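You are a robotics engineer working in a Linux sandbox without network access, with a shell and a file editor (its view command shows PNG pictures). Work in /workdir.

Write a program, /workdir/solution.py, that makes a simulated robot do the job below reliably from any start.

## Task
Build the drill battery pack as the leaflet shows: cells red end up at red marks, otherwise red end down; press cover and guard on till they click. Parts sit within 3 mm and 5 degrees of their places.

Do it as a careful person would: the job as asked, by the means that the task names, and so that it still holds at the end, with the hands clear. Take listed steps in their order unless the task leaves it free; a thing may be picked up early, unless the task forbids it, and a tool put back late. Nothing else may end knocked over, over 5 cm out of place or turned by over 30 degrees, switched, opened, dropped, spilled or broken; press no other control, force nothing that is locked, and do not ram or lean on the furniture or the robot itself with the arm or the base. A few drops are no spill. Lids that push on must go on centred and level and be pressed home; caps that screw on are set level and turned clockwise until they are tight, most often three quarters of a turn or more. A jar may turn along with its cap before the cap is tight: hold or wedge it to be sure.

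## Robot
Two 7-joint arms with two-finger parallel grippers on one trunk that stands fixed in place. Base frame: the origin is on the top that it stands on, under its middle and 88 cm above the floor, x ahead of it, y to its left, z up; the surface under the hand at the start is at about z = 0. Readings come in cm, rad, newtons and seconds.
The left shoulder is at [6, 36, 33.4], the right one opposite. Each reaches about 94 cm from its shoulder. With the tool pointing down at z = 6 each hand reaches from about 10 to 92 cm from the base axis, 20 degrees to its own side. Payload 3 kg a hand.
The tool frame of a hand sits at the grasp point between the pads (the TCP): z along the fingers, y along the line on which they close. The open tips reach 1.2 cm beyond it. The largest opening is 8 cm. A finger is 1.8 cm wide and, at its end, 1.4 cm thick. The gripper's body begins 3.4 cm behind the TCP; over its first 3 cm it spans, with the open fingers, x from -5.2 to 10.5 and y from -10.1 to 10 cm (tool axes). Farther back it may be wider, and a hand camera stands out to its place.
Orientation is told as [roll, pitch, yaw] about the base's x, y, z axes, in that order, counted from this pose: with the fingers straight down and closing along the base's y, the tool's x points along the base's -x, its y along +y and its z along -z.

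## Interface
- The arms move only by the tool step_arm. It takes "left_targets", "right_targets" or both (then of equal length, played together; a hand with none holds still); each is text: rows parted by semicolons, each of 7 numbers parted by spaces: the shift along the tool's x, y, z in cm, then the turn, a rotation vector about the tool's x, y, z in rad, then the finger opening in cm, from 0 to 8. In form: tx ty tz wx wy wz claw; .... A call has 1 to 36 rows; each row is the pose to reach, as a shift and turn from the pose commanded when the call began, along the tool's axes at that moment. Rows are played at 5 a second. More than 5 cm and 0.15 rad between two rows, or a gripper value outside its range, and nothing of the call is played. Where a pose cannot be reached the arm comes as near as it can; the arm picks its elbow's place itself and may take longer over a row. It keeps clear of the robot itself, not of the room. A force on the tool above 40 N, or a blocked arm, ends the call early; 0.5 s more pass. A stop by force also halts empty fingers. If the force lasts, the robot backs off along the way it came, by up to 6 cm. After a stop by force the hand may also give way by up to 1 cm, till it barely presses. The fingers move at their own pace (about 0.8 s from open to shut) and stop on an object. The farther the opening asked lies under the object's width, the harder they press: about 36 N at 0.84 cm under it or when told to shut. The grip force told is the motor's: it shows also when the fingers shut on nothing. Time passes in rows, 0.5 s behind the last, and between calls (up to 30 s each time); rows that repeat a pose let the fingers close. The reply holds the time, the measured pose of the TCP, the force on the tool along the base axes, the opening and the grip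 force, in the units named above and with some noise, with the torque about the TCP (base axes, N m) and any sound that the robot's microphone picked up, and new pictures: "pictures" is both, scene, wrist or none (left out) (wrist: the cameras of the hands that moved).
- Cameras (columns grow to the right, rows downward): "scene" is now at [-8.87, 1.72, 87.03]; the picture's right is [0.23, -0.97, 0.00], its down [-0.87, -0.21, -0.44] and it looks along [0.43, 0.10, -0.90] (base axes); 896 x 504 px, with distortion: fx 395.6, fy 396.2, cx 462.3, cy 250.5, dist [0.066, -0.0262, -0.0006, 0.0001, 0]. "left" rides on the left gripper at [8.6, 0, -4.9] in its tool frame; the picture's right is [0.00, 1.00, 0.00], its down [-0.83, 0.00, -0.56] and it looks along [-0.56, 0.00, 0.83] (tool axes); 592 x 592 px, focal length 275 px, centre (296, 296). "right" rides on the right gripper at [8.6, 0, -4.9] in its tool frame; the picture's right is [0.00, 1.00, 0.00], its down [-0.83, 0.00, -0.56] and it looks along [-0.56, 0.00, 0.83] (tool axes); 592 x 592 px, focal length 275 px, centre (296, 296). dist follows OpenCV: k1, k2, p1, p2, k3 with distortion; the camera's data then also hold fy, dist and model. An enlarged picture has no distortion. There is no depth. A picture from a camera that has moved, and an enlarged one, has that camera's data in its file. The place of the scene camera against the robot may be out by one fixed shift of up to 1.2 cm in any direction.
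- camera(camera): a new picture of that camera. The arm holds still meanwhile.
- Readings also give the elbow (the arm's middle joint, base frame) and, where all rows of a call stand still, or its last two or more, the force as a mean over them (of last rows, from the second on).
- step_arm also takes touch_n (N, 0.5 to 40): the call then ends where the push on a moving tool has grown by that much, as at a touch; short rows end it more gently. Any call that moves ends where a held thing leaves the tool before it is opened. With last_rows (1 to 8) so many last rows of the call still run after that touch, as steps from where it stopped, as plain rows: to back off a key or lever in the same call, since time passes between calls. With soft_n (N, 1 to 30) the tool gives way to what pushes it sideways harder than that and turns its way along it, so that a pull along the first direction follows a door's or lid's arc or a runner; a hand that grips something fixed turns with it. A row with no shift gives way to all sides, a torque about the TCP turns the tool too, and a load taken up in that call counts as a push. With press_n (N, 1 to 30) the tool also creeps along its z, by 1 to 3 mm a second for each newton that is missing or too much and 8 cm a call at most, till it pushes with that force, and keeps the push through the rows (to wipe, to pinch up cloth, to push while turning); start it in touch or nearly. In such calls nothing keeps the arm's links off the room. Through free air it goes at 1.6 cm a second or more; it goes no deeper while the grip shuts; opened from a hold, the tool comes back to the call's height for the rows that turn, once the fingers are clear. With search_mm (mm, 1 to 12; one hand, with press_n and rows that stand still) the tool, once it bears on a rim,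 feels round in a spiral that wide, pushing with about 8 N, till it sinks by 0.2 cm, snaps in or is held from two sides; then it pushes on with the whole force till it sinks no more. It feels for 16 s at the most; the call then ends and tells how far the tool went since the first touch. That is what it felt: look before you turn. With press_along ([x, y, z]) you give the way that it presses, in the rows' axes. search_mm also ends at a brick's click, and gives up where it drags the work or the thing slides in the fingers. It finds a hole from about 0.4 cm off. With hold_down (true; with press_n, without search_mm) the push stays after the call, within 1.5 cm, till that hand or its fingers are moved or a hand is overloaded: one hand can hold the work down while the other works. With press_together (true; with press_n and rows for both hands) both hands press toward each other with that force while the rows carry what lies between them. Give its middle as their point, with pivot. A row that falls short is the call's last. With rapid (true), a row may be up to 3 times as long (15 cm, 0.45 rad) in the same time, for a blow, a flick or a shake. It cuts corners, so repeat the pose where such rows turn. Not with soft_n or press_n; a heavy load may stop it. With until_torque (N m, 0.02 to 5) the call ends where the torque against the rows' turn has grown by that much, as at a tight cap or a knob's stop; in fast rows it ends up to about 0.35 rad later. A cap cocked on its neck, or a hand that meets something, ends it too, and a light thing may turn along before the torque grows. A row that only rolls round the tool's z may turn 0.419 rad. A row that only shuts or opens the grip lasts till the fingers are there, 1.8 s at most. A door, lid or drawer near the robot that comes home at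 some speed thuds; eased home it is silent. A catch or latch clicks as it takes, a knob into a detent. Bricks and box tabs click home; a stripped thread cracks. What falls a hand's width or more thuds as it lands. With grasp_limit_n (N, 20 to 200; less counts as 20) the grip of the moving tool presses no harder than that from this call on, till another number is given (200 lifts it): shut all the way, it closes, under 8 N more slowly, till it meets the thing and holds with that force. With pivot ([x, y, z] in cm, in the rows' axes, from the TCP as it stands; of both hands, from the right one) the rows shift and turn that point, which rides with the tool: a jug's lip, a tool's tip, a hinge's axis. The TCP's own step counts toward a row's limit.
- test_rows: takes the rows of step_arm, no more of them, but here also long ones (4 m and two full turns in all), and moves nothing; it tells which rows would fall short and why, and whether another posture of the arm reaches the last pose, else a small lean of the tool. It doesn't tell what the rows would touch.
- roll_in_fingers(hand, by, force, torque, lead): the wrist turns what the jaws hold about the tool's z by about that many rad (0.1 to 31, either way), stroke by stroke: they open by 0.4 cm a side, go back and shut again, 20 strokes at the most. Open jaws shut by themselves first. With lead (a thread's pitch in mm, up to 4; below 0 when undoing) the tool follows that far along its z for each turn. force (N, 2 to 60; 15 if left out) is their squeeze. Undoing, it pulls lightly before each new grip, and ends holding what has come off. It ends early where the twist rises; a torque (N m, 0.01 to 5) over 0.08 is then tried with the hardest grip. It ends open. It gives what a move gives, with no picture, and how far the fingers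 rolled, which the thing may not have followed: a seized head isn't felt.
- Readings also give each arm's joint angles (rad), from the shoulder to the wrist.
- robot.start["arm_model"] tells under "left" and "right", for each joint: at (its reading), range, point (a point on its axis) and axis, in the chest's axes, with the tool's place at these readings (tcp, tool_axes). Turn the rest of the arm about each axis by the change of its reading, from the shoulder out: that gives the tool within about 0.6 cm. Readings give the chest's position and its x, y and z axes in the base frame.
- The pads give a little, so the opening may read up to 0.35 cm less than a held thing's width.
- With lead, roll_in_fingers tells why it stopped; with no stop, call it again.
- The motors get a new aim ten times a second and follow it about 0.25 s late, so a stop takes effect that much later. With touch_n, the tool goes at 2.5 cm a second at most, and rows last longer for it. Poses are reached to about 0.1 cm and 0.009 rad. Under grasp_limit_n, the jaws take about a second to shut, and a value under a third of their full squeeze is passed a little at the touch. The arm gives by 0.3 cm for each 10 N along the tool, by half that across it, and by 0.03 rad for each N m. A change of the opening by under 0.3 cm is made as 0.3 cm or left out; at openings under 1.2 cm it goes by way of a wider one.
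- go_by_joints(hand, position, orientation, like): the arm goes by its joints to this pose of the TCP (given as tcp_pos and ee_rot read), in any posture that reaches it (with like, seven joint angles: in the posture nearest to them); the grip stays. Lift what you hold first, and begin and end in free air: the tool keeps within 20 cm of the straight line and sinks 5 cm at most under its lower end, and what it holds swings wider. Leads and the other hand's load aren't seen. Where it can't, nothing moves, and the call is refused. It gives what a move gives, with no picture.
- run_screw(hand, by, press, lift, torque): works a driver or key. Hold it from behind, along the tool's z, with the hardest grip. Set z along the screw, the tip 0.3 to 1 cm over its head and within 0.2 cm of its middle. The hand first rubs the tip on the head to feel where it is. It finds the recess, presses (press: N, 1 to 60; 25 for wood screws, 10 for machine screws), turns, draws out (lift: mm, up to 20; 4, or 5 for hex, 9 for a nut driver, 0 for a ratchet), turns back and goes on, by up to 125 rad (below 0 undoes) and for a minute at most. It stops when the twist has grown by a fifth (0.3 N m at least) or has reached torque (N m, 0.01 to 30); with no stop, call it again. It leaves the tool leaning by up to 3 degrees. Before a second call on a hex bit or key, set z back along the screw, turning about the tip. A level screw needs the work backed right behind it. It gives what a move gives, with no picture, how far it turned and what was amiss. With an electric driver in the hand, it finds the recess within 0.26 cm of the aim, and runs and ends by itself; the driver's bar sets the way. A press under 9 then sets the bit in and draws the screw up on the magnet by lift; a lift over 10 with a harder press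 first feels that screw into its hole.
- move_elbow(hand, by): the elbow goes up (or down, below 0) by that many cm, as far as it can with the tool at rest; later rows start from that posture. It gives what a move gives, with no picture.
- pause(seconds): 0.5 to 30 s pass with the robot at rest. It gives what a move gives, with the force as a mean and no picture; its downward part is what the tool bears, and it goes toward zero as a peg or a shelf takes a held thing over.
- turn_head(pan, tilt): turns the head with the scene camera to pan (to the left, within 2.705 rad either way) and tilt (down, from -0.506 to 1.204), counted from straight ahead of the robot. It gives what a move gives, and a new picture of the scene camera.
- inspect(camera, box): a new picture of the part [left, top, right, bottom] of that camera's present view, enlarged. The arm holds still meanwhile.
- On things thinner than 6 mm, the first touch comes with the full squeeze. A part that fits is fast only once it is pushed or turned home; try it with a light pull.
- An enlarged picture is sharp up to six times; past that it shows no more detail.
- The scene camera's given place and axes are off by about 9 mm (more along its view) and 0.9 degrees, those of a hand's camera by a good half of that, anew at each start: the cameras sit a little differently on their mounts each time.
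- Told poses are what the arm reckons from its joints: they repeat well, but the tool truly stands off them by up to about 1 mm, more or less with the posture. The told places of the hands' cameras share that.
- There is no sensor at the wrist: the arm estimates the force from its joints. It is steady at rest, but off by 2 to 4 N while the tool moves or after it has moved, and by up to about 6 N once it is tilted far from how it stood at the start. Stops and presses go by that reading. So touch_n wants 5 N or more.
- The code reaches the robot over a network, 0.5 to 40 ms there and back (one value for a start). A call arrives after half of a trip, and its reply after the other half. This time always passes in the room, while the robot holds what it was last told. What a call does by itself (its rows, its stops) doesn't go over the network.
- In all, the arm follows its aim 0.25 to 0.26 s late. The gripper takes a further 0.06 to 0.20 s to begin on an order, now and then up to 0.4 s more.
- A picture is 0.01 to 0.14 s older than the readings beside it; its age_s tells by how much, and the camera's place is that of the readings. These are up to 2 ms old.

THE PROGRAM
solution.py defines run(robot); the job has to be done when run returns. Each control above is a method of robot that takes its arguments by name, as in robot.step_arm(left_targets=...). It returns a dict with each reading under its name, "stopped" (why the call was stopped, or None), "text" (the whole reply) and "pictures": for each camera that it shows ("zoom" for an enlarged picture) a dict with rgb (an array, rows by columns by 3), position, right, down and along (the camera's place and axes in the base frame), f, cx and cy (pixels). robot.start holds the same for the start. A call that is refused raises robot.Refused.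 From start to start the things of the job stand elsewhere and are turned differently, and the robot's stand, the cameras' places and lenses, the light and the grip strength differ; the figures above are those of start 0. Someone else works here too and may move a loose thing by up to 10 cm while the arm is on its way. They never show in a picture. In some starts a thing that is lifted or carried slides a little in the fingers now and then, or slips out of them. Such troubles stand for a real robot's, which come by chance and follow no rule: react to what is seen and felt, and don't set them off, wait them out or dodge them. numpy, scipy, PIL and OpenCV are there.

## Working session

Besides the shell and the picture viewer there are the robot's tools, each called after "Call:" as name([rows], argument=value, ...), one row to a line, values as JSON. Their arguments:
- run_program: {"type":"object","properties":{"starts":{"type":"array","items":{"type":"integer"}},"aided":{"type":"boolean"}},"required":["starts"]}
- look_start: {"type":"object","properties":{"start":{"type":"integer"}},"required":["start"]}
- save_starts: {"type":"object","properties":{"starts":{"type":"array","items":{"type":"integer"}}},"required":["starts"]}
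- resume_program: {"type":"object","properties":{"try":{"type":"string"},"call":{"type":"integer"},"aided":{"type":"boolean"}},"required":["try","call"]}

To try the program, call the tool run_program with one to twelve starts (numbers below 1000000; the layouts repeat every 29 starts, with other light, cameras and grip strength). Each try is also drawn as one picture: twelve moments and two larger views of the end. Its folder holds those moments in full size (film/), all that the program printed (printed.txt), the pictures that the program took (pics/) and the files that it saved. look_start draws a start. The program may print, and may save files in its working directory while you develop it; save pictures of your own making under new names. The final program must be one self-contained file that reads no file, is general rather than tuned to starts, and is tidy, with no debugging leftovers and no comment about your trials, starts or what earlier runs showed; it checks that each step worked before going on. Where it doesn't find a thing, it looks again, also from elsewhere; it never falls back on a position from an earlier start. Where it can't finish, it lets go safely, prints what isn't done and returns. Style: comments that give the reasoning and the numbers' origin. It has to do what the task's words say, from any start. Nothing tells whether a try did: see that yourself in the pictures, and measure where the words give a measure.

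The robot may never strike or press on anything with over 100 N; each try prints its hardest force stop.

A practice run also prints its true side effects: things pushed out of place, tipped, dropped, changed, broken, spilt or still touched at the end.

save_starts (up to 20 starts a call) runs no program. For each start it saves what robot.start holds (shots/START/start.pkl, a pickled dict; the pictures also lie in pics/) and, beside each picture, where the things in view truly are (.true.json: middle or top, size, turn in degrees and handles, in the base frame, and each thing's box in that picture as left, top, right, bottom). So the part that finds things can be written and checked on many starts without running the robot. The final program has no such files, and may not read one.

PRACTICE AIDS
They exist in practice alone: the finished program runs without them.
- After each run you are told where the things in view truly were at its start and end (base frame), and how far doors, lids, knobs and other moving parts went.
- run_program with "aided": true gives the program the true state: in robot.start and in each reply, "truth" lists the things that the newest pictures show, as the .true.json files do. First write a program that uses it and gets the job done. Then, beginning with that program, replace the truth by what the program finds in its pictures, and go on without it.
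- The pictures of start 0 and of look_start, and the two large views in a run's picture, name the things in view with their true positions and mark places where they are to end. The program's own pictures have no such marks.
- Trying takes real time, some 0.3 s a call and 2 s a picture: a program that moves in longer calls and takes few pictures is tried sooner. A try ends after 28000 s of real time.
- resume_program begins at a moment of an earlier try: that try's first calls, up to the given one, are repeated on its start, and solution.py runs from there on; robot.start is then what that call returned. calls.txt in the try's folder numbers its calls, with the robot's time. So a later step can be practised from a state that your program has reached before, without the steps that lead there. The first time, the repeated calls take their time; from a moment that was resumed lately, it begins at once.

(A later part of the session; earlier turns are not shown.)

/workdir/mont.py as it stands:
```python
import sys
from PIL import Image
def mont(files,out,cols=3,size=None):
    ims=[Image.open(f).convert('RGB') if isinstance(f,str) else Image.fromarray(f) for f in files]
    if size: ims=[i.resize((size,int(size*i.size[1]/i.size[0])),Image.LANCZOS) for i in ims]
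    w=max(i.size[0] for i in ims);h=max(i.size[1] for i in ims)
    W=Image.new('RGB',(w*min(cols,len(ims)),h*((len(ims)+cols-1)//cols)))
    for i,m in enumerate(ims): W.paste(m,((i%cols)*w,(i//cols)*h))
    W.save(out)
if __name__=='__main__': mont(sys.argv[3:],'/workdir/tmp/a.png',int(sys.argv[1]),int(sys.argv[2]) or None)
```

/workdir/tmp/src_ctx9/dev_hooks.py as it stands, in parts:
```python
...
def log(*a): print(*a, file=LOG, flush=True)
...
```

Call:
run_program(starts=[176,200,177,194,188,202,201,187,174,175,182,193])

```text
start 176: the program ran to its end; ended at 578 s after 312 calls; force stops 0; side effects: none; picture: runs/033_start176/film.png
truly, at the start (base frame, cm): pack cell middle [28.9, 45.4, 3.1], turned -98.0 degrees; pack cell middle [32.3, 39.6, 3.1], turned 90.0 degrees; pack cell middle [32.3, 34.4, 3.1], turned -90.0 degrees; pack cell middle [32.3, 29.2, 3.1], turned -90.0 degrees; pack cell middle [32.3, 24.0, 3.1], turned 90.0 degrees; pack cell middle [46.9, 45.9, 1.1], turned 90.0 degrees; pack cell middle [42.6, 37.9, 3.1], turned -40.0 degrees; pack cell middle [38.5, 34.4, 3.1], turned 90.0 degrees; pack cell middle [38.5, 29.2, 3.1], turned 90.0 degrees; pack cell middle [46.0, 14.9, 1.1], turned 89.0 degrees; link plate middle [22.2, -9.1, 3.2], turned -164.0 degrees; pack cover middle [37.4, -9.2, 4.5], turned -90.0 degrees; contact guard middle [23.9, 41.4, 1.7], turned 108.0 degrees; tire inflator air chuck middle [54.0, 2.0, 14.3], turned -90.0 degrees; tire inflator middle [53.8, 10.0, 8.2], turned -90.0 degrees; tire inflator start button middle [47.9, 10.0, 4.8], slid to -0.0 (shut 0.0, open 0.4)
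truly, at the end (base frame, cm): link plate middle [27.9, 13.1, 7.8], turned -90.0 degrees; pack cover middle [27.9, 13.0, 5.7], turned -90.0 degrees; contact guard middle [27.9, 10.4, 10.1], turned 90.0 degrees; arbor press lever middle [59.9, -37.3, 35.0], turned to -0.0 degrees (shut 0.0, open 110.0); hydraulic press ram middle [57.0, 72.0, 26.8], slid to 0.0 (shut 0.0, open 7.0); bench vise moving jaw middle [34.0, -73.4, 8.7], slid to 0.0 (shut -4.0, open 5.9)
truly, parts that move: tire inflator start button slides from 0 (shut) to 4 (open) mm: -0 at the start, -0 to -0 on the way, -0 at the end; tire inflator pressure dial turns from 0 (shut) to 120 (open) degrees: 0 at the start, 0 to 0 on the way, 0 at the end; hydraulic press ram slides from 0 (shut) to 70 (open) mm: 0 at the start, 0 to 0 on the way, 0 at the end; arbor press lever turns from 0 (shut) to 110 (open) degrees: -0 at the start, -0 to -0 on the way, -0 at the end; bench vise moving jaw slides from -40 (shut) to 59 (open) mm: 0 at the start, 0 to 0 on the way, 0 at the end; spanners drawer slides from 0 (shut) to 352 (open) mm: 0 at the start, 0 to 0 on the way, 0 at the end; measuring drawer slides from 0 (shut) to 352 (open) mm: 0 at the start, 0 to 0 on the way, 0 at the end
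The pack is built.

start 200: the program ran to its end; ended at 810 s after 429 calls; force stops 0; side effects: none; picture: runs/033_start200/film.png
truly, at the start (base frame, cm): pack cell middle [32.3, 44.8, 3.1], turned -90.0 degrees; pack cell middle [32.3, 39.6, 3.1], turned 90.0 degrees; pack cell middle [32.3, 34.4, 3.1], turned -90.0 degrees; pack cell middle [32.3, 29.2, 3.1], turned -90.0 degrees; pack cell middle [32.3, 24.0, 3.1], turned 90.0 degrees; pack cell middle [42.9, 45.3, 3.1], turned -130.0 degrees; pack cell middle [44.3, 35.6, 2.2], turned -136.0 degrees; pack cell middle [38.5, 34.4, 3.1], turned 90.0 degrees; pack cell middle [38.5, 29.2, 3.1], turned 90.0 degrees; pack cell middle [45.3, 15.3, 1.1], turned -86.0 degrees; link plate middle [21.9, -6.7, 3.2], turned -153.0 degrees; pack cover middle [37.4, -17.1, 4.5], turned 101.0 degrees; contact guard middle [23.5, 26.4, 1.7], turned 68.0 degrees; tire inflator air chuck middle [54.0, 2.0, 14.3], turned -90.0 degrees; tire inflator plug middle [69.7, 15.0, 20.0], turned -90.0 degrees; tire inflator middle [53.8, 10.0, 8.2], turned -90.0 degrees
truly, at the end (base frame, cm): link plate middle [27.8, 13.1, 7.8], turned -90.0 degrees; pack cover middle [27.7, 13.1, 5.7], turned -90.0 degrees; contact guard middle [27.7, 10.5, 10.1], turned 90.0 degrees; arbor press lever middle [59.9, -37.3, 35.0], turned to -0.0 degrees (shut 0.0, open 110.0); hydraulic press ram middle [57.0, 72.0, 26.8], slid to 0.0 (shut 0.0, open 7.0); bench vise moving jaw middle [34.0, -73.4, 8.7], slid to 0.0 (shut -4.0, open 5.9); battery pack leaflet middle [22.1, 72.9, 13.3], turned -61.0 degrees
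truly, parts that move: hydraulic press ram slides from 0 (shut) to 70 (open) mm: 0 at the start, 0 to 0 on the way, 0 at the end; tire inflator pressure dial turns from 0 (shut) to 120 (open) degrees: 0 at the start, 0 to 0 on the way, 0 at the end; tire inflator start button slides from 0 (shut) to 4 (open) mm: -0 at the start, -0 to -0 on the way, -0 at the end; arbor press lever turns from 0 (shut) to 110 (open) degrees: -0 at the start, -0 to -0 on the way, -0 at the end; bench vise moving jaw slides from -40 (shut) to 59 (open) mm: 0 at the start, 0 to 0 on the way, 0 at the end
Trouble: there is no room to take the cell this way.
Trouble: the guard slipped out of the right hand.
Trouble: no hand can take the guard.
Trouble: no hand can take the guard.
Trouble: there is no guard to be seen.
Trouble: there is no guard to be seen.
The pack is built.

start 177: the program ran to its end; ended at 864 s after 426 calls; force stops 0; side effects: none; picture: runs/033_start177/film.png
truly, at the start (base frame, cm): pack cell middle [32.3, 44.8, 3.1], turned -90.0 degrees; pack cell middle [32.3, 39.6, 3.1], turned 90.0 degrees; pack cell middle [32.3, 34.4, 3.1], turned -90.0 degrees; pack cell middle [32.3, 29.2, 3.1], turned -90.0 degrees; pack cell middle [32.3, 24.0, 3.1], turned 90.0 degrees; pack cell middle [38.5, 44.8, 3.1], turned -90.0 degrees; pack cell middle [38.5, 39.6, 3.1], turned -90.0 degrees; pack cell middle [38.5, 34.4, 3.1], turned 90.0 degrees; pack cell middle [38.5, 29.2, 3.1], turned 90.0 degrees; pack cell middle [36.4, 20.0, 3.1], turned -80.0 degrees; link plate middle [22.8, -16.3, 3.2], turned 88.0 degrees; pack cover middle [37.9, -6.1, 4.5], turned 83.0 degrees; contact guard middle [44.5, 13.7, 1.3], turned -65.0 degrees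; tire inflator air chuck middle [54.0, 2.0, 14.3], turned -90.0 degrees; hydraulic press ram middle [57.0, 72.0, 26.8], slid to 0.0 (shut 0.0, open 7.0); ball pressurizer cap middle [65.0, 37.0, 22.8], turned 90.0 degrees
truly, at the end (base frame, cm): pack cell middle [25.8, 7.7, 3.4], turned -136.0 degrees; pack cell middle [25.8, 15.6, 3.4], turned 46.0 degrees; pack cell middle [25.7, 18.3, 3.4], turned -166.0 degrees; pack cell middle [25.8, 10.4, 3.4], turned 1.0 degrees; pack cell middle [25.8, 13.0, 3.4], turned -60.0 degrees; link plate middle [27.8, 13.1, 7.8], turned -90.0 degrees; pack cover middle [27.9, 13.0, 5.7], turned -90.0 degrees; contact guard middle [45.1, 16.2, 0.8], turned -89.0 degrees; arbor press lever middle [59.9, -37.3, 35.0], turned to -0.0 degrees (shut 0.0, open 110.0); hydraulic press ram middle [57.0, 72.0, 26.8], slid to 0.0 (shut 0.0, open 7.0); bench vise moving jaw middle [34.0, -73.4, 8.7], slid to 0.0 (shut -4.0, open 5.9); battery pack leaflet middle [21.2, 74.8, 13.3], turned -70.0 degrees
truly, parts that move: hydraulic press ram slides from 0 (shut) to 70 (open) mm: 0 at the start, 0 to 0 on the way, 0 at the end; tire inflator start button slides from 0 (shut) to 4 (open) mm: -0 at the start, -0 to -0 on the way, -0 at the end; arbor press lever turns from 0 (shut) to 110 (open) degrees: -0 at the start, -0 to -0 on the way, -0 at the end; tire inflator pressure dial turns from 0 (shut) to 120 (open) degrees: 0 at the start, 0 to 0 on the way, 0 at the end; bench vise moving jaw slides from -40 (shut) to 59 (open) mm: 0 at the start, 0 to 0 on the way, 0 at the end
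Trouble: there is no room to take the guard this way.
Trouble: the right hand did not get hold of the guard.
Trouble: no hand can take the guard.
Trouble: no hand can take the guard.
Trouble: no hand can take the guard.
Trouble: there is no guard to be seen.
Trouble: no hand can take the guard.
Trouble: no hand can take the guard.
Trouble: no hand can take the guard.
Trouble: no hand can take the guard.
Not done: the guard.

start 194: the program ran to its end; ended at 801 s after 422 calls; force stops 0; side effects: none; picture: runs/033_start194/film.png
truly, at the start (base frame, cm): pack cell middle [32.3, 44.8, 3.1], turned -90.0 degrees; pack cell middle [32.3, 39.6, 3.1], turned 90.0 degrees; pack cell middle [29.3, 35.7, 3.1], turned 129.0 degrees; pack cell middle [32.3, 29.2, 3.1], turned -90.0 degrees; pack cell middle [32.3, 24.0, 3.1], turned 90.0 degrees; pack cell middle [37.3, 49.0, 2.2], turned 109.0 degrees; pack cell middle [46.3, 40.9, 1.1], turned 91.0 degrees; pack cell middle [38.5, 34.4, 3.1], turned 90.0 degrees; pack cell middle [38.5, 29.2, 3.1], turned 90.0 degrees; pack cell middle [46.2, 23.8, 1.1], turned -90.0 degrees; link plate middle [21.6, -9.7, 3.2], turned -34.0 degrees; pack cover middle [37.4, -9.2, 4.5], turned -90.0 degrees; contact guard middle [44.4, 14.9, 1.3], turned -33.0 degrees; tire inflator air chuck middle [54.0, 2.0, 14.3], turned -90.0 degrees; tire inflator middle [53.8, 10.0, 8.2], turned -90.0 degrees; tire inflator start button middle [47.9, 10.0, 4.8], slid to -0.0 (shut 0.0, open 0.4)
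truly, at the end (base frame, cm): link plate middle [27.9, 13.1, 7.8], turned -90.0 degrees; pack cover middle [27.9, 13.1, 5.7], turned -90.0 degrees; contact guard middle [27.9, 10.5, 10.1], turned -90.0 degrees; arbor press lever middle [59.9, -37.3, 35.0], turned to -0.0 degrees (shut 0.0, open 110.0); hydraulic press ram middle [57.0, 72.0, 26.8], slid to 0.0 (shut 0.0, open 7.0); bench vise moving jaw middle [34.0, -73.4, 8.7], slid to 0.0 (shut -4.0, open 5.9)
truly, parts that move: tire inflator start button slides from 0 (shut) to 4 (open) mm: -0 at the start, -0 to -0 on the way, -0 at the end; tire inflator pressure dial turns from 0 (shut) to 120 (open) degrees: 0 at the start, 0 to 0 on the way, 0 at the end; hydraulic press ram slides from 0 (shut) to 70 (open) mm: 0 at the start, 0 to 0 on the way, 0 at the end; arbor press lever turns from 0 (shut) to 110 (open) degrees: -0 at the start, -0 to -0 on the way, -0 at the end; bench vise moving jaw slides from -40 (shut) to 59 (open) mm: 0 at the start, 0 to 0 on the way, 0 at the end; spanners drawer slides from 0 (shut) to 352 (open) mm: 0 at the start, 0 to 0 on the way, 0 at the end; arbor press ram slides from 0 (shut) to 60 (open) mm: -0 at the start, -0 to -0 on the way, -0 at the end
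Trouble: there is no room to take the guard this way.
Trouble: there is no room to take the guard this way.
Trouble: the guard is not where it was.
Trouble: there is no guard to be seen.
Trouble: the guard is not where it was.
The pack is built.

start 188: the program ran to its end; ended at 993 s after 555 calls; force stops 0; side effects: none; picture: runs/033_start188/film.png
truly, at the start (base frame, cm): pack cell middle [28.7, 49.4, 2.2], turned 60.0 degrees; pack cell middle [32.3, 39.6, 3.1], turned 90.0 degrees; pack cell middle [28.6, 33.6, 3.1], turned 131.0 degrees; pack cell middle [32.3, 29.2, 3.1], turned -90.0 degrees; pack cell middle [32.3, 24.0, 3.1], turned 90.0 degrees; pack cell middle [35.5, 48.9, 2.2], turned -100.0 degrees; pack cell middle [46.2, 42.5, 1.1], turned 88.0 degrees; pack cell middle [38.5, 34.4, 3.1], turned 90.0 degrees; pack cell middle [38.5, 29.2, 3.1], turned 90.0 degrees; pack cell middle [40.4, 18.5, 3.1], turned -55.0 degrees; link plate middle [19.4, -11.0, 3.0], turned -26.0 degrees; pack cover middle [37.4, -9.2, 4.5], turned -90.0 degrees; contact guard middle [20.3, 29.8, 1.6], turned 32.0 degrees; tire inflator air chuck middle [54.0, 2.0, 14.3], turned -90.0 degrees; tire inflator plug middle [69.7, 15.0, 20.0], turned -90.0 degrees; hydraulic press ram middle [57.0, 72.0, 26.8], slid to 0.0 (shut 0.0, open 7.0)
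truly, at the end (base frame, cm): pack cell middle [25.7, 10.3, 3.5], turned 168.0 degrees; pack cell middle [29.9, 7.6, 3.5], turned 45.0 degrees; pack cell middle [30.0, 10.2, 3.5], turned -93.0 degrees; pack cell middle [30.0, 15.5, 3.5], turned -14.0 degrees; pack cell middle [30.0, 18.1, 3.5], turned 61.0 degrees; pack cell middle [25.8, 15.6, 3.5], turned -8.0 degrees; pack cell middle [25.8, 12.9, 3.5], turned 147.0 degrees; pack cell middle [29.9, 12.9, 3.5], turned 1.0 degrees; pack cell middle [36.6, 27.8, 2.5], turned 136.0 degrees; pack cell middle [25.8, 18.1, 3.5], turned 100.0 degrees; link plate middle [19.4, -11.1, 3.0], turned -26.0 degrees; pack cover middle [37.4, -9.3, 4.5], turned -90.0 degrees; contact guard middle [20.3, 29.7, 1.6], turned 31.0 degrees; arbor press lever middle [59.9, -37.3, 35.0], turned to -0.0 degrees (shut 0.0, open 110.0); hydraulic press ram middle [57.0, 72.0, 26.8], slid to 0.0 (shut 0.0, open 7.0); bench vise moving jaw middle [34.0, -73.4, 8.7], slid to 0.0 (shut -4.0, open 5.9)
truly, parts that move: hydraulic press ram slides from 0 (shut) to 70 (open) mm: 0 at the start, 0 to 0 on the way, 0 at the end; tire inflator pressure dial turns from 0 (shut) to 120 (open) degrees: 0 at the start, 0 to 0 on the way, 0 at the end; arbor press lever turns from 0 (shut) to 110 (open) degrees: -0 at the start, -0 to -0 on the way, -0 at the end; tire inflator start button slides from 0 (shut) to 4 (open) mm: -0 at the start, -0 to -0 on the way, -0 at the end; bench vise moving jaw slides from -40 (shut) to 59 (open) mm: 0 at the start, 0 to 0 on the way, 0 at the end; measuring drawer slides from 0 (shut) to 352 (open) mm: 0 at the start, 0 to 0 on the way, 0 at the end
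Trouble: the cell slipped out of the right hand.
Trouble: the cell is not where it was.
Trouble: the cell is not where it was.
Trouble: the cell is not where it was.
Trouble: there is no cell to be seen.
Trouble: the cell is not where it was.
Trouble: the cell is not where it was.
Trouble: the cell is not where it was.
Trouble: the cell is not where it was.
Trouble: the cell is not where it was.
Trouble: the cell is not where it was.
Trouble: the cell is not where it was.
Not done: 1 of the cells, the plate, the cover, the guard.

start 202: the program ran to its end; ended at 547 s after 320 calls; force stops 0; side effects: none; picture: runs/033_start202/film.png
truly, at the start (base frame, cm): pack cell middle [32.3, 44.8, 3.1], turned -90.0 degrees; pack cell middle [32.3, 39.6, 3.1], turned 90.0 degrees; pack cell middle [32.3, 34.4, 3.1], turned -90.0 degrees; pack cell middle [32.3, 29.2, 3.1], turned -90.0 degrees; pack cell middle [32.3, 24.0, 3.1], turned 90.0 degrees; pack cell middle [38.5, 44.8, 3.1], turned -90.0 degrees; pack cell middle [38.5, 39.6, 3.1], turned -90.0 degrees; pack cell middle [38.5, 34.4, 3.1], turned 90.0 degrees; pack cell middle [38.5, 29.2, 3.1], turned 90.0 degrees; pack cell middle [39.9, 20.9, 3.1], turned -53.0 degrees; link plate middle [18.6, -10.6, 3.0], turned 33.0 degrees; pack cover middle [37.4, -9.2, 4.5], turned -90.0 degrees; contact guard middle [20.2, 31.2, 1.5], turned 29.0 degrees; tire inflator plug middle [69.7, 15.0, 20.0], turned -90.0 degrees; tire inflator air chuck middle [54.0, 2.0, 14.3], turned -90.0 degrees; tire inflator middle [53.8, 10.0, 8.2], turned -90.0 degrees
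truly, at the end (base frame, cm): link plate middle [27.8, 13.1, 7.8], turned -90.0 degrees; pack cover middle [27.8, 13.0, 5.7], turned -90.0 degrees; contact guard middle [27.8, 10.4, 10.1], turned 90.0 degrees; arbor press lever middle [59.9, -37.3, 35.0], turned to -0.0 degrees (shut 0.0, open 110.0); hydraulic press ram middle [57.0, 72.0, 26.8], slid to 0.0 (shut 0.0, open 7.0); bench vise moving jaw middle [34.0, -73.4, 8.7], slid to 0.0 (shut -4.0, open 5.9)
truly, parts that move: hydraulic press ram slides from 0 (shut) to 70 (open) mm: 0 at the start, 0 to 0 on the way, 0 at the end; tire inflator pressure dial turns from 0 (shut) to 120 (open) degrees: 0 at the start, 0 to 0 on the way, 0 at the end; tire inflator start button slides from 0 (shut) to 4 (open) mm: -0 at the start, -0 to -0 on the way, -0 at the end; arbor press lever turns from 0 (shut) to 110 (open) degrees: -0 at the start, -0 to -0 on the way, -0 at the end; bench vise moving jaw slides from -40 (shut) to 59 (open) mm: 0 at the start, 0 to 0 on the way, 0 at the end; spanners drawer slides from 0 (shut) to 352 (open) mm: 0 at the start, 0 to 0 on the way, 0 at the end; locks drawer slides from 0 (shut) to 352 (open) mm: 0 at the start, 0 to 0 on the way, 0 at the end
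Trouble: the cell is not where it was.
Trouble: the left hand has no room to set the cell down.
The pack is built.

start 201: the program ran to its end; ended at 660 s after 371 calls; force stops 0; side effects: none; picture: runs/033_start201/film.png
truly, at the start (base frame, cm): pack cell middle [32.3, 44.8, 3.1], turned -90.0 degrees; pack cell middle [32.3, 39.6, 3.1], turned 90.0 degrees; pack cell middle [32.3, 34.4, 3.1], turned -90.0 degrees; pack cell middle [32.3, 29.2, 3.1], turned -90.0 degrees; pack cell middle [32.3, 24.0, 3.1], turned 90.0 degrees; pack cell middle [38.5, 44.8, 3.1], turned -90.0 degrees; pack cell middle [41.5, 39.5, 3.1], turned -135.0 degrees; pack cell middle [38.5, 34.4, 3.1], turned 90.0 degrees; pack cell middle [38.5, 29.2, 3.1], turned 90.0 degrees; pack cell middle [40.0, 17.1, 3.1], turned 3.0 degrees; link plate middle [19.2, -7.8, 3.0], turned -43.0 degrees; pack cover middle [37.4, -9.2, 4.5], turned -90.0 degrees; contact guard middle [19.3, 28.2, 1.2], turned 86.0 degrees; tire inflator air chuck middle [54.0, 2.0, 14.3], turned -90.0 degrees; tire inflator plug middle [69.7, 15.0, 20.0], turned -90.0 degrees; tire inflator middle [53.8, 10.0, 8.2], turned -90.0 degrees
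truly, at the end (base frame, cm): link plate middle [27.8, 13.1, 7.8], turned -90.0 degrees; pack cover middle [27.8, 13.0, 5.7], turned -90.0 degrees; contact guard middle [27.8, 10.4, 10.1], turned 90.0 degrees; arbor press lever middle [59.9, -37.3, 35.0], turned to -0.0 degrees (shut 0.0, open 110.0); hydraulic press ram middle [57.0, 72.0, 26.8], slid to 0.0 (shut 0.0, open 7.0); bench vise moving jaw middle [34.0, -73.4, 8.7], slid to 0.0 (shut -4.0, open 5.9)
truly, parts that move: tire inflator pressure dial turns from 0 (shut) to 120 (open) degrees: 0 at the start, 0 to 0 on the way, 0 at the end; tire inflator start button slides from 0 (shut) to 4 (open) mm: -0 at the start, -0 to -0 on the way, -0 at the end; hydraulic press ram slides from 0 (shut) to 70 (open) mm: 0 at the start, 0 to 0 on the way, 0 at the end; arbor press lever turns from 0 (shut) to 110 (open) degrees: -0 at the start, -0 to -0 on the way, -0 at the end; bench vise moving jaw slides from -40 (shut) to 59 (open) mm: 0 at the start, 0 to 0 on the way, 0 at the end; locks drawer slides from 0 (shut) to 352 (open) mm: 0 at the start, 0 to 0 on the way, 0 at the end
Trouble: the cell is not where it was.
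Trouble: the guard is not where it was.
Trouble: there is no guard to be seen.
The pack is built.

start 187: the program ran to its end; ended at 758 s after 390 calls; force stops 0; side effects: none; picture: runs/033_start187/film.png
truly, at the start (base frame, cm): pack cell middle [30.2, 51.2, 1.1], turned 0.0 degrees; pack cell middle [32.3, 39.6, 3.1], turned 90.0 degrees; pack cell middle [32.3, 34.4, 3.1], turned -90.0 degrees; pack cell middle [32.3, 29.2, 3.1], turned -90.0 degrees; pack cell middle [32.3, 24.0, 3.1], turned 90.0 degrees; pack cell middle [36.8, 51.5, 1.1], turned -1.0 degrees; pack cell middle [44.2, 40.6, 2.2], turned -47.0 degrees; pack cell middle [38.5, 34.4, 3.1], turned 90.0 degrees; pack cell middle [38.5, 29.2, 3.1], turned 90.0 degrees; pack cell middle [38.5, 24.0, 3.1], turned -90.0 degrees; link plate middle [23.5, -11.9, 3.2], turned 136.0 degrees; pack cover middle [37.4, -9.2, 4.5], turned -90.0 degrees; contact guard middle [42.9, 17.2, 1.7], turned -65.0 degrees; tire inflator air chuck middle [54.0, 2.0, 14.3], turned -90.0 degrees; tire inflator plug middle [69.7, 15.0, 20.0], turned -90.0 degrees; ball pressurizer cap middle [65.0, 37.0, 22.8], turned 90.0 degrees
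truly, at the end (base frame, cm): link plate middle [27.8, 13.0, 7.8], turned -90.0 degrees; pack cover middle [27.8, 13.0, 5.7], turned -90.0 degrees; contact guard middle [27.8, 10.4, 10.1], turned -90.0 degrees; arbor press lever middle [59.9, -37.3, 35.0], turned to -0.0 degrees (shut 0.0, open 110.0); hydraulic press ram middle [57.0, 72.0, 26.8], slid to 0.0 (shut 0.0, open 7.0); bench vise moving jaw middle [34.0, -73.4, 8.7], slid to 0.0 (shut -4.0, open 5.9)
truly, parts that move: hydraulic press ram slides from 0 (shut) to 70 (open) mm: 0 at the start, 0 to 0 on the way, 0 at the end; tire inflator pressure dial turns from 0 (shut) to 120 (open) degrees: 0 at the start, 0 to 0 on the way, 0 at the end; tire inflator start button slides from 0 (shut) to 4 (open) mm: -0 at the start, -0 to -0 on the way, -0 at the end; bench vise moving jaw slides from -40 (shut) to 59 (open) mm: 0 at the start, 0 to 0 on the way, 0 at the end; measuring drawer slides from 0 (shut) to 352 (open) mm: 0 at the start, 0 to 0 on the way, 0 at the end; spanners drawer slides from 0 (shut) to 352 (open) mm: 0 at the start, 0 to 0 on the way, 0 at the end; arbor press lever turns from 0 (shut) to 110 (open) degrees: -0 at the start, -0 to -0 on the way, -0 at the end
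Trouble: there is no room to take the cell this way.
Trouble: the right hand has no clear way.
Trouble: the guard is not where it was.
Trouble: there is no guard to be seen.
Trouble: there is no guard to be seen.
The pack is built.

start 174: the program ran to its end; ended at 597 s after 347 calls; force stops 0; side effects: none; picture: runs/033_start174/film.png
truly, at the start (base frame, cm): pack cell middle [31.5, 50.6, 1.1], turned 177.0 degrees; pack cell middle [32.3, 39.6, 3.1], turned 90.0 degrees; pack cell middle [32.3, 34.4, 3.1], turned -90.0 degrees; pack cell middle [32.3, 29.2, 3.1], turned -90.0 degrees; pack cell middle [32.3, 24.0, 3.1], turned 90.0 degrees; pack cell middle [38.5, 44.8, 3.1], turned -90.0 degrees; pack cell middle [47.0, 39.3, 1.1], turned 91.0 degrees; pack cell middle [38.5, 34.4, 3.1], turned 90.0 degrees; pack cell middle [38.5, 29.2, 3.1], turned 90.0 degrees; pack cell middle [42.7, 17.4, 3.1], turned 23.0 degrees; link plate middle [18.1, -5.4, 3.0], turned -19.0 degrees; pack cover middle [39.8, -9.2, 4.5], turned -94.0 degrees; contact guard middle [41.7, 4.6, 1.7], turned 141.0 degrees; tire inflator air chuck middle [54.0, 2.0, 14.3], turned -90.0 degrees; tire inflator plug middle [69.7, 15.0, 20.0], turned -90.0 degrees; tire inflator middle [53.8, 10.0, 8.2], turned -90.0 degrees
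truly, at the end (base frame, cm): pack cell middle [25.7, 7.8, 3.4], turned -122.0 degrees; link plate middle [27.9, 13.1, 7.8], turned -90.0 degrees; pack cover middle [27.9, 13.1, 5.7], turned -90.0 degrees; contact guard middle [27.9, 10.5, 10.1], turned 90.0 degrees; arbor press lever middle [59.9, -37.3, 35.0], turned to -0.0 degrees (shut 0.0, open 110.0); hydraulic press ram middle [57.0, 72.0, 26.8], slid to 0.0 (shut 0.0, open 7.0); bench vise moving jaw middle [34.0, -73.4, 8.7], slid to 0.0 (shut -4.0, open 5.9)
truly, parts that move: hydraulic press ram slides from 0 (shut) to 70 (open) mm: 0 at the start, 0 to 0 on the way, 0 at the end; tire inflator start button slides from 0 (shut) to 4 (open) mm: -0 at the start, -0 to -0 on the way, -0 at the end; tire inflator pressure dial turns from 0 (shut) to 120 (open) degrees: 0 at the start, 0 to 0 on the way, 0 at the end; arbor press lever turns from 0 (shut) to 110 (open) degrees: -0 at the start, -0 to -0 on the way, -0 at the end; measuring drawer slides from 0 (shut) to 352 (open) mm: 0 at the start, 0 to 0 on the way, 0 at the end; bench vise moving jaw slides from -40 (shut) to 59 (open) mm: 0 at the start, 0 to 0 on the way, 0 at the end
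Trouble: there is no room to take the cell this way.
Trouble: the cell slipped out of the left hand.
The pack is built.

start 175: the program ran to its end; ended at 449 s after 268 calls; force stops 0; side effects: none; picture: runs/033_start175/film.png
truly, at the start (base frame, cm): pack cell middle [32.3, 39.8, 3.1], turned -90.0 degrees; pack cell middle [32.3, 34.6, 3.1], turned 90.0 degrees; pack cell middle [32.3, 29.4, 3.1], turned -90.0 degrees; pack cell middle [32.3, 24.2, 3.1], turned -90.0 degrees; pack cell middle [32.3, 19.0, 3.1], turned 90.0 degrees; pack cell middle [44.2, 44.4, 2.2], turned -126.0 degrees; pack cell middle [42.6, 37.3, 3.1], turned 66.0 degrees; pack cell middle [38.5, 29.4, 3.1], turned 90.0 degrees; pack cell middle [38.5, 24.2, 3.1], turned 90.0 degrees; pack cell middle [41.3, 16.2, 3.1], turned -123.0 degrees; link plate middle [20.7, -15.2, 3.2], turned 59.0 degrees; pack cover middle [39.2, -17.6, 4.5], turned -95.0 degrees; contact guard middle [20.7, 28.6, 1.7], turned -88.0 degrees; tire inflator air chuck middle [54.0, -3.0, 14.3], turned -90.0 degrees; tire inflator plug middle [69.7, 10.0, 20.0], turned -90.0 degrees; tire inflator middle [53.8, 5.0, 8.2], turned -90.0 degrees
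truly, at the end (base frame, cm): link plate middle [27.8, 8.0, 7.8], turned -90.0 degrees; pack cover middle [27.8, 8.0, 5.7], turned -90.0 degrees; contact guard middle [27.8, 5.4, 10.1], turned -90.0 degrees; arbor press lever middle [59.9, -42.3, 35.0], turned to -0.0 degrees (shut 0.0, open 110.0); hydraulic press ram middle [57.0, 67.0, 26.8], slid to 0.0 (shut 0.0, open 7.0); battery pack leaflet middle [20.6, 71.8, 13.3], turned -56.0 degrees; arbor press ram middle [65.0, -49.0, 24.8], slid to -0.0 (shut 0.0, open 6.0)
truly, parts that move: tire inflator pressure dial turns from 0 (shut) to 120 (open) degrees: 0 at the start, 0 to 0 on the way, 0 at the end; tire inflator start button slides from 0 (shut) to 4 (open) mm: -0 at the start, -0 to -0 on the way, -0 at the end; hydraulic press ram slides from 0 (shut) to 70 (open) mm: 0 at the start, 0 to 0 on the way, 0 at the end; arbor press lever turns from 0 (shut) to 110 (open) degrees: -0 at the start, -0 to -0 on the way, -0 at the end; arbor press ram slides from 0 (shut) to 60 (open) mm: -0 at the start, -0 to -0 on the way, -0 at the end; locks drawer slides from 0 (shut) to 352 (open) mm: 0 at the start, 0 to 0 on the way, 0 at the end
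The pack is built.

start 182: the program ran to its end; ended at 665 s after 382 calls; force stops 0; side effects: none; picture: runs/033_start182/film.png
truly, at the start (base frame, cm): pack cell middle [28.9, 46.5, 1.1], turned 1.0 degrees; pack cell middle [32.3, 34.6, 3.1], turned 90.0 degrees; pack cell middle [28.5, 26.4, 3.1], turned 23.0 degrees; pack cell middle [32.3, 24.2, 3.1], turned -90.0 degrees; pack cell middle [32.3, 19.0, 3.1], turned 90.0 degrees; pack cell middle [38.9, 44.2, 2.2], turned -10.0 degrees; pack cell middle [46.6, 36.7, 1.1], turned -90.0 degrees; pack cell middle [38.5, 29.4, 3.1], turned 90.0 degrees; pack cell middle [38.5, 24.2, 3.1], turned 90.0 degrees; pack cell middle [37.4, 13.2, 3.1], turned 35.0 degrees; link plate middle [22.2, -16.4, 3.2], turned 140.0 degrees; pack cover middle [37.4, -14.2, 4.5], turned -90.0 degrees; contact guard middle [27.7, -3.7, 1.7], turned -178.0 degrees; tire inflator air chuck middle [54.0, -3.0, 14.3], turned -90.0 degrees; tire inflator plug middle [69.7, 10.0, 20.0], turned -90.0 degrees; tire inflator middle [53.8, 5.0, 8.2], turned -90.0 degrees
truly, at the end (base frame, cm): link plate middle [27.8, 8.0, 7.8], turned -90.0 degrees; pack cover middle [27.8, 8.1, 5.7], turned -90.0 degrees; contact guard middle [27.8, 5.5, 10.1], turned -90.0 degrees; arbor press lever middle [59.9, -42.3, 35.0], turned to -0.0 degrees (shut 0.0, open 110.0); hydraulic press ram middle [57.0, 67.0, 26.8], slid to 0.0 (shut 0.0, open 7.0); battery pack leaflet middle [20.9, 70.0, 13.3], turned -58.0 degrees; arbor press ram middle [65.0, -49.0, 24.8], slid to -0.0 (shut 0.0, open 6.0)
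truly, parts that move: tire inflator pressure dial turns from 0 (shut) to 120 (open) degrees: 0 at the start, 0 to 0 on the way, 0 at the end; tire inflator start button slides from 0 (shut) to 4 (open) mm: -0 at the start, -0 to -0 on the way, -0 at the end; hydraulic press ram slides from 0 (shut) to 70 (open) mm: 0 at the start, 0 to 0 on the way, 0 at the end; arbor press lever turns from 0 (shut) to 110 (open) degrees: -0 at the start, -0 to -0 on the way, -0 at the end; measuring drawer slides from 0 (shut) to 352 (open) mm: 0 at the start, 0 to 0 on the way, 0 at the end; arbor press ram slides from 0 (shut) to 60 (open) mm: -0 at the start, -0 to -0 on the way, -0 at the end
Trouble: the cell slipped out of the right hand.
Trouble: the cell is not where it was.
Trouble: there is no room to take the guard this way.
The pack is built.

start 193: the program ran to its end; ended at 562 s after 312 calls; force stops 0; side effects: none; picture: runs/033_start193/film.png
truly, at the start (base frame, cm): pack cell middle [32.3, 44.8, 3.1], turned -90.0 degrees; pack cell middle [32.3, 39.6, 3.1], turned 90.0 degrees; pack cell middle [32.3, 34.4, 3.1], turned -90.0 degrees; pack cell middle [32.3, 29.2, 3.1], turned -90.0 degrees; pack cell middle [32.3, 24.0, 3.1], turned 90.0 degrees; pack cell middle [36.6, 51.9, 1.1], turned -178.0 degrees; pack cell middle [44.3, 39.2, 2.2], turned 74.0 degrees; pack cell middle [38.5, 34.4, 3.1], turned 90.0 degrees; pack cell middle [38.5, 29.2, 3.1], turned 90.0 degrees; pack cell middle [35.0, 17.2, 3.1], turned -108.0 degrees; link plate middle [22.5, -12.3, 3.2], turned 119.0 degrees; pack cover middle [37.9, -5.4, 4.5], turned 93.0 degrees; contact guard middle [22.3, 37.1, 1.7], turned 123.0 degrees; tire inflator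 plug middle [69.7, 15.0, 20.0], turned -90.0 degrees; tire inflator air chuck middle [54.0, 2.0, 14.3], turned -90.0 degrees; tire inflator cord middle [66.7, 11.3, 5.5]
truly, at the end (base frame, cm): link plate middle [27.8, 13.0, 7.8], turned -90.0 degrees; pack cover middle [27.9, 13.0, 5.7], turned -90.0 degrees; contact guard middle [27.9, 10.4, 10.1], turned 90.0 degrees; arbor press lever middle [59.9, -37.3, 35.0], turned to -0.0 degrees (shut 0.0, open 110.0); hydraulic press ram middle [57.0, 72.0, 26.8], slid to 0.0 (shut 0.0, open 7.0); bench vise moving jaw middle [34.0, -73.4, 8.7], slid to 0.0 (shut -4.0, open 5.9); battery pack leaflet middle [24.4, 75.4, 13.3], turned -62.0 degrees
truly, parts that move: tire inflator start button slides from 0 (shut) to 4 (open) mm: -0 at the start, -0 to -0 on the way, -0 at the end; tire inflator pressure dial turns from 0 (shut) to 120 (open) degrees: 0 at the start, 0 to 0 on the way, 0 at the end; arbor press lever turns from 0 (shut) to 110 (open) degrees: -0 at the start, -0 to -0 on the way, -0 at the end; hydraulic press ram slides from 0 (shut) to 70 (open) mm: 0 at the start, 0 to 0 on the way, 0 at the end; spanners drawer slides from 0 (shut) to 352 (open) mm: 0 at the start, 0 to 0 on the way, 0 at the end; bench vise moving jaw slides from -40 (shut) to 59 (open) mm: 0 at the start, 0 to 0 on the way, 0 at the end
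The pack is built.
```

```bash
cd /workdir; cat > tr.sh <<'E'
#!/bin/sh
# tr.sh RUNDIR [before] : the lines round each trouble
grep -v '^  #' runs/$1/log.txt | grep -B${2:-3} -A0 TROUBLE | sed -E "s/\('ce', ([0-9.-]+), ([0-9.-]+), (-?1\.0)\), //g" | cut -c1-${3:-230}
E
chmod +x tr.sh; ./tr.sh 033_start177 3 | head -50
```

```text
 found True [('co', 37.9, -6.1, 1.0), ('pl', 22.8, -16.4, 1.0), ('gu', 44.3, 13.7, 0.96), ('ce', 32.3, 24.0, -1.0)]
 route 14.8 guard [44.3 13.7  0.6] [0.29 0.02 0.96] l c5.8 tilt0.45 yaw13 gap 8 -> l c1.8 tilt0.45 yaw0
  refit 1.00 [-0.038  0.016 -0.026] [-0.028 -0.006  0.003]
 TROUBLE there is no room to take the guard this way
 route 15.2 guard [44.3 13.7  0.6] [0.27 0.   0.96] r c5.7 tilt0.45 yaw13 gap 8 -> r c2.3 tilt0.45 yaw0
  refit 0.98 [-0.046  0.035  0.043] [-0.005 -0.     0.005]
 TROUBLE the right hand did not get hold of the guard
--
  pushed None part z -1.19 [0.23, 0.17, 0.01]
  press_home True
STEP guard after call 283 cpu 71
 TROUBLE no hand can take the guard
 found True [('gu', 45.0, 16.2, 1.0)]
STEP guard after call 293 cpu 85
 TROUBLE no hand can take the guard
 found True [('gu', 63.3, 6.5, 1.0)]
 found True [('gu', 45.0, 16.2, 1.0)]
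STEP guard after call 313 cpu 110
 TROUBLE no hand can take the guard
 found True [('gu', 45.0, 16.2, 1.0)]
 found False []
STEP guard after call 335 cpu 139
 TROUBLE there is no guard to be seen
 found True [('gu', 45.0, 16.2, 1.0)]
 found True [('gu', 45.1, 16.2, 1.0)]
STEP guard after call 357 cpu 146
 TROUBLE no hand can take the guard
 found True [('gu', 45.0, 16.2, 1.0)]
 found True [('gu', 45.1, 16.2, 1.0)]
STEP guard after call 379 cpu 163
 TROUBLE no hand can take the guard
 found True [('gu', 45.0, 16.2, 1.0)]
 found True [('gu', 45.1, 16.2, 1.0)]
STEP guard after call 401 cpu 180
 TROUBLE no hand can take the guard
 found True [('gu', 45.0, 16.2, 1.0)]
 found True [('gu', 45.1, 16.2, 1.0)]
STEP guard after call 423 cpu 196
 TROUBLE no hand can take the guard
```

```bash
cd /workdir && ./tr.sh 033_start188 3 | head -40
```

```text
STEP (0, 1) after call 69 cpu 20
 route 0.2 cell [38.5 29.2  3. ] [ 0.  0. -1.] r c0.1 tilt0.00 yaw90 gap 1.4 -> r c0.1 tilt0.00 yaw90
  refit 0.87 [-0.008  0.086  0.003] [ 0.001 -0.     0.009]
 TROUBLE the cell slipped out of the right hand
--
STEP (0, 1) after call 101 cpu 31
 route 0.4 cell [36.  27.1  3.1] [-0.  0. -1.] r c0.1 tilt0.00 yaw-15 gap 1.4 -> r c0.3 tilt0.00 yaw-90
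  refit 0.17 [ 0.376 -0.08   0.   ] [ 0.    -0.    -0.003]
 TROUBLE the cell is not where it was
--
STEP (2, 1) after call 167 cpu 45
 route 2.1 cell [36.  27.1  3.1] [-0.  0. -1.] l c0.8 tilt0.25 yaw45 gap 1.4 -> l c1.0 tilt0.25 yaw-90
  refit 0.37 [ 0.13   0.181 -0.003] [ 0.    -0.     0.004]
 TROUBLE the cell is not where it was
--
STEP (-1, -1) after call 234 cpu 61
 route 2.8 cell [36.  27.1  3.1] [-0. -0. -1.] r c2.1 tilt0.00 yaw30 gap 1.4 -> r c0.7 tilt0.00 yaw90
  refit 0.34 [-0.153  0.128 -0.   ] [-0.001  0.    -0.001]
 TROUBLE the cell is not where it was
--
  held 0.97 (2) [-0.022  0.008  0.38 ] [-0.001 -0.005  0.   ]
  lowered 0.09 [ 0.069  0.001 -0.093  0.001 -0.002  0.002]
STEP (2, -1) after call 342 cpu 77
 TROUBLE there is no cell to be seen
--
STEP (2, -1) after call 368 cpu 86
 route 6.3 cell [35.9 27.1  3.1] [-0.  0. -1.] l c2.5 tilt0.25 yaw-30 gap 1.4 -> r c1.1 tilt0.00 yaw-90
  refit 0.19 [ 0.152 -0.175  0.001] [ 0.  0. -0.]
 TROUBLE the cell is not where it was
--
STEP (2, -1) after call 399 cpu 95
 route 8.3 cell [36.  27.1  3. ] [ 0.  0. -1.] r c4.2 tilt0.00 yaw60 gap 1.4 -> l c1.7 tilt0.00 yaw-90
  refit 0.27 [0.125 0.028 0.   ] [ 0.    -0.001 -0.   ]
 TROUBLE the cell is not where it was
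--
STEP (2, -1) after call 430 cpu 103
 route 8.3 cell [36.  27.   3.1] [-0. -0. -1.] l c4.5 tilt0.25 yaw-0 gap 1.4 -> r c1.1 tilt0.00 yaw-90
  refit 0.21 [ 0.005  0.085 -0.001] [ 0.001 -0.    -0.   ]
 TROUBLE the cell is not where it was
--
```

```bash
cd /workdir && grep -n -B12 -A3 'did not get hold' runs/033_start177/log.txt | cut -c1-200; grep -B8 'slipped out' runs/033_start188/log.txt | cut -c1-200; ls runs/033_start188/pics | sed -n '30,50p'; grep -A1 'route 0.4 cell .36' runs/033_start188/log.txt | head -3;  grep -B3 'refit 0.17' runs/033_start188/log.txt | cut -c1-100
```

```text
51- TROUBLE there is no room to take the guard this way
52- route 15.2 guard [44.3 13.7  0.6] [0.27 0.   0.96] r c5.7 tilt0.45 yaw13 gap 8 -> r c2.3 tilt0.45 yaw0
53-  #47 89.7 step l [44.08 15.46 40.  ] o8.01 F [0.4, 0.1, -0.9] q [-0.  -0.7  0.6  2.6  0.1  0.8  0.7]  
54-  #48 92.3 go_b l [27.99 55.86 48.  ] o8.01 F [0.3, -0.9, -0.4] q [-0.7 -0.8 -0.   2.4  0.   1.6 -0.7]  
55-  #49 94.3 go_b r [ 33.99 -16.17  37.98] o8.01 F [-0.9, -0.2, 0.3] q [-0.3 -0.9  0.7  2.5  0.5  1.4  0.1]  
56-  #50 97.1 go_b r [44.03 15.49 30.02] o8.01 F [-1.4, 0.3, -0.3] q [ 0.9  0.2  0.1  2.  -0.5  0.7  1.1]  
57-  #51 99.4 step r [44.05 15.49  8.89] o8.01 F [-1.0, 0.6, -2.0] q [ 1.   0.6 -0.1  2.  -0.9  0.3  1.5]  
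58-  #52 camera
59-  refit 0.98 [-0.046  0.035  0.043] [-0.005 -0.     0.005]
60-  #54 102.9 step r [43.98 15.46  2.94] o8.01 F [0.0, 0.3, 0.7] q [ 1.1  0.7 -0.2  2.  -1.   0.2  1.6] {'touch_n': 8} 
61-  #55 104.6 step r [43.96 15.46  3.01] o0.00 F [-0.7, 0.5, 2.5] q [ 1.1  0.7 -0.2  2.  -1.   0.2  1.6]  
62-  #56 106.3 step r [43.95 15.52  2.93] o8.01 F [-1.0, 1.3, -0.1] q [ 1.1  0.7 -0.2  2.  -1.   0.2  1.6]  
63: TROUBLE the right hand did not get hold of the guard
64-  #58 109.2 step r [43.92 15.46 39.98] o8.01 F [-1.4, 0.9, -1.3] q [ 0.9  0.1  0.1  1.9 -0.4  0.9  1. ]  
65-  #59 111.0 go_b r [33.82 13.   40.  ] o8.01 F [2.8, 1.3, 0.9] q [0.8 0.2 0.2 1.6 0.4 1.7 0.9]  
66-  #60 inspect
 route 0.2 cell [38.5 29.2  3. ] [ 0.  0. -1.] r c0.1 tilt0.00 yaw90 gap 1.4 -> r c0.1 tilt0.00 yaw90
  #70 111.7 go_b r [38.5  29.21 15.99] o2.77 F [1.2, 2.3, 0.7] q [ 1.1  0.7  0.   1.4 -0.   1.  -0.5]  
  #71 112.8 step r [38.52 29.2  10.5 ] o3.57 F [1.1, 2.1, 1.4] q [ 1.1  0.8  0.   1.4 -0.   0.9 -0.5]  
  #72 camera
  refit 0.87 [-0.008  0.086  0.003] [ 0.001 -0.     0.009]
  #74 116.2 step r [38.53 29.3   4.42] o3.57 F [0.4, 1.5, 1.2] q [ 1.1  0.9 -0.   1.4  0.   0.8 -0.5] {'touch_n': 8} 
  #75 117.5 step r [38.53 29.3   4.43] o2.19 F [0.6, 1.6, 1.6] q [ 1.1  0.9 -0.   1.4  0.   0.8 -0.5]  
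  #77 118.8 step r [38.45 29.24 15.78] o0.00 F [1.0, 2.1, 1.1] q [ 1.1  0.7  0.   1.4  0.   1.  -0.5]  stopped in row 4 (right hand): the held thing left the tool; the commanded pose is now the measur
 TROUBLE the cell slipped out of the right hand
036_zoom.png
039_right.json
039_right.png
041_right.json
041_right.png
043_right.json
043_right.png
046_right.json
046_right.png
048_right.json
048_right.png
052_right.json
052_right.png
061_zoom.json
061_zoom.png
069_right.json
069_right.png
078_zoom.json
078_zoom.png
088_right.json
088_right.png
 route 0.4 cell [36.  27.1  3.1] [-0.  0. -1.] r c0.1 tilt0.00 yaw-15 gap 1.4 -> r c0.3 tilt0.00 yaw-90
  #102 165.6 go_b l [28.01 55.82 47.99] o8.01 F [1.5, 0.3, -0.8] q [-0.7 -0.8  0.   2.4  0.   1.6 -0.7]  
  #104 170.9 go_b r [35.95 27.13 15.98] o0.00 F [1.1, 1.5, 2.6] q [ 1.1  0.6  0.   1.6 -0.   0.9  1.
  #105 172.0 step r [35.94 27.12 10.45] o3.60 F [0.5, 2.2, 1.9] q [ 1.1  0.7  0.   1.6 -0.   0.8  1.
  #106 camera
  refit 0.17 [ 0.376 -0.08   0.   ] [ 0.    -0.    -0.003]
--
  #491 872.6 go_b l [35.96 27.03 16.  ] o3.66 F [0.4, -0.3, 0.6] q [ 0.3 -0.3  0.1  2.9 -0.4  0.7 -0
  #492 873.8 step l [35.91 27.04 10.61] o3.66 F [0.0, 0.4, 1.3] q [ 0.2 -0.1  0.1  2.9 -0.5  0.5 -0.
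  #493 camera
  refit 0.17 [-0.031 -0.15   0.002] [ 0.     0.    -0.004]
```

```bash
cd /workdir && python mont.py 3 500 runs/033_start188/pics/106_right.png runs/033_start188/pics/493_left.png runs/033_start177/pics/052_right.png
```

```text
Traceback (most recent call last):
  File "/workdir/mont.py", line 10, in <module>
    if __name__=='__main__': mont(sys.argv[3:],'/workdir/tmp/a.png',int(sys.argv[1]),int(sys.argv[2]) or None)
                             ~~~~^^^^^^^^^^^^^^^^^^^^^^^^^^^^^^^^^^^^^^^^^^^^^^^^^^^^^^^^^^^^^^^^^^^^^^^^^^^^^
  File "/workdir/mont.py", line 4, in mont
    ims=[Image.open(f).convert('RGB') if isinstance(f,str) else Image.fromarray(f) for f in files]
         ~~~~~~~~~~^^^
FileNotFoundError: [Errno 2] No such file or directory: 'runs/033_start188/pics/106_right.png'
```

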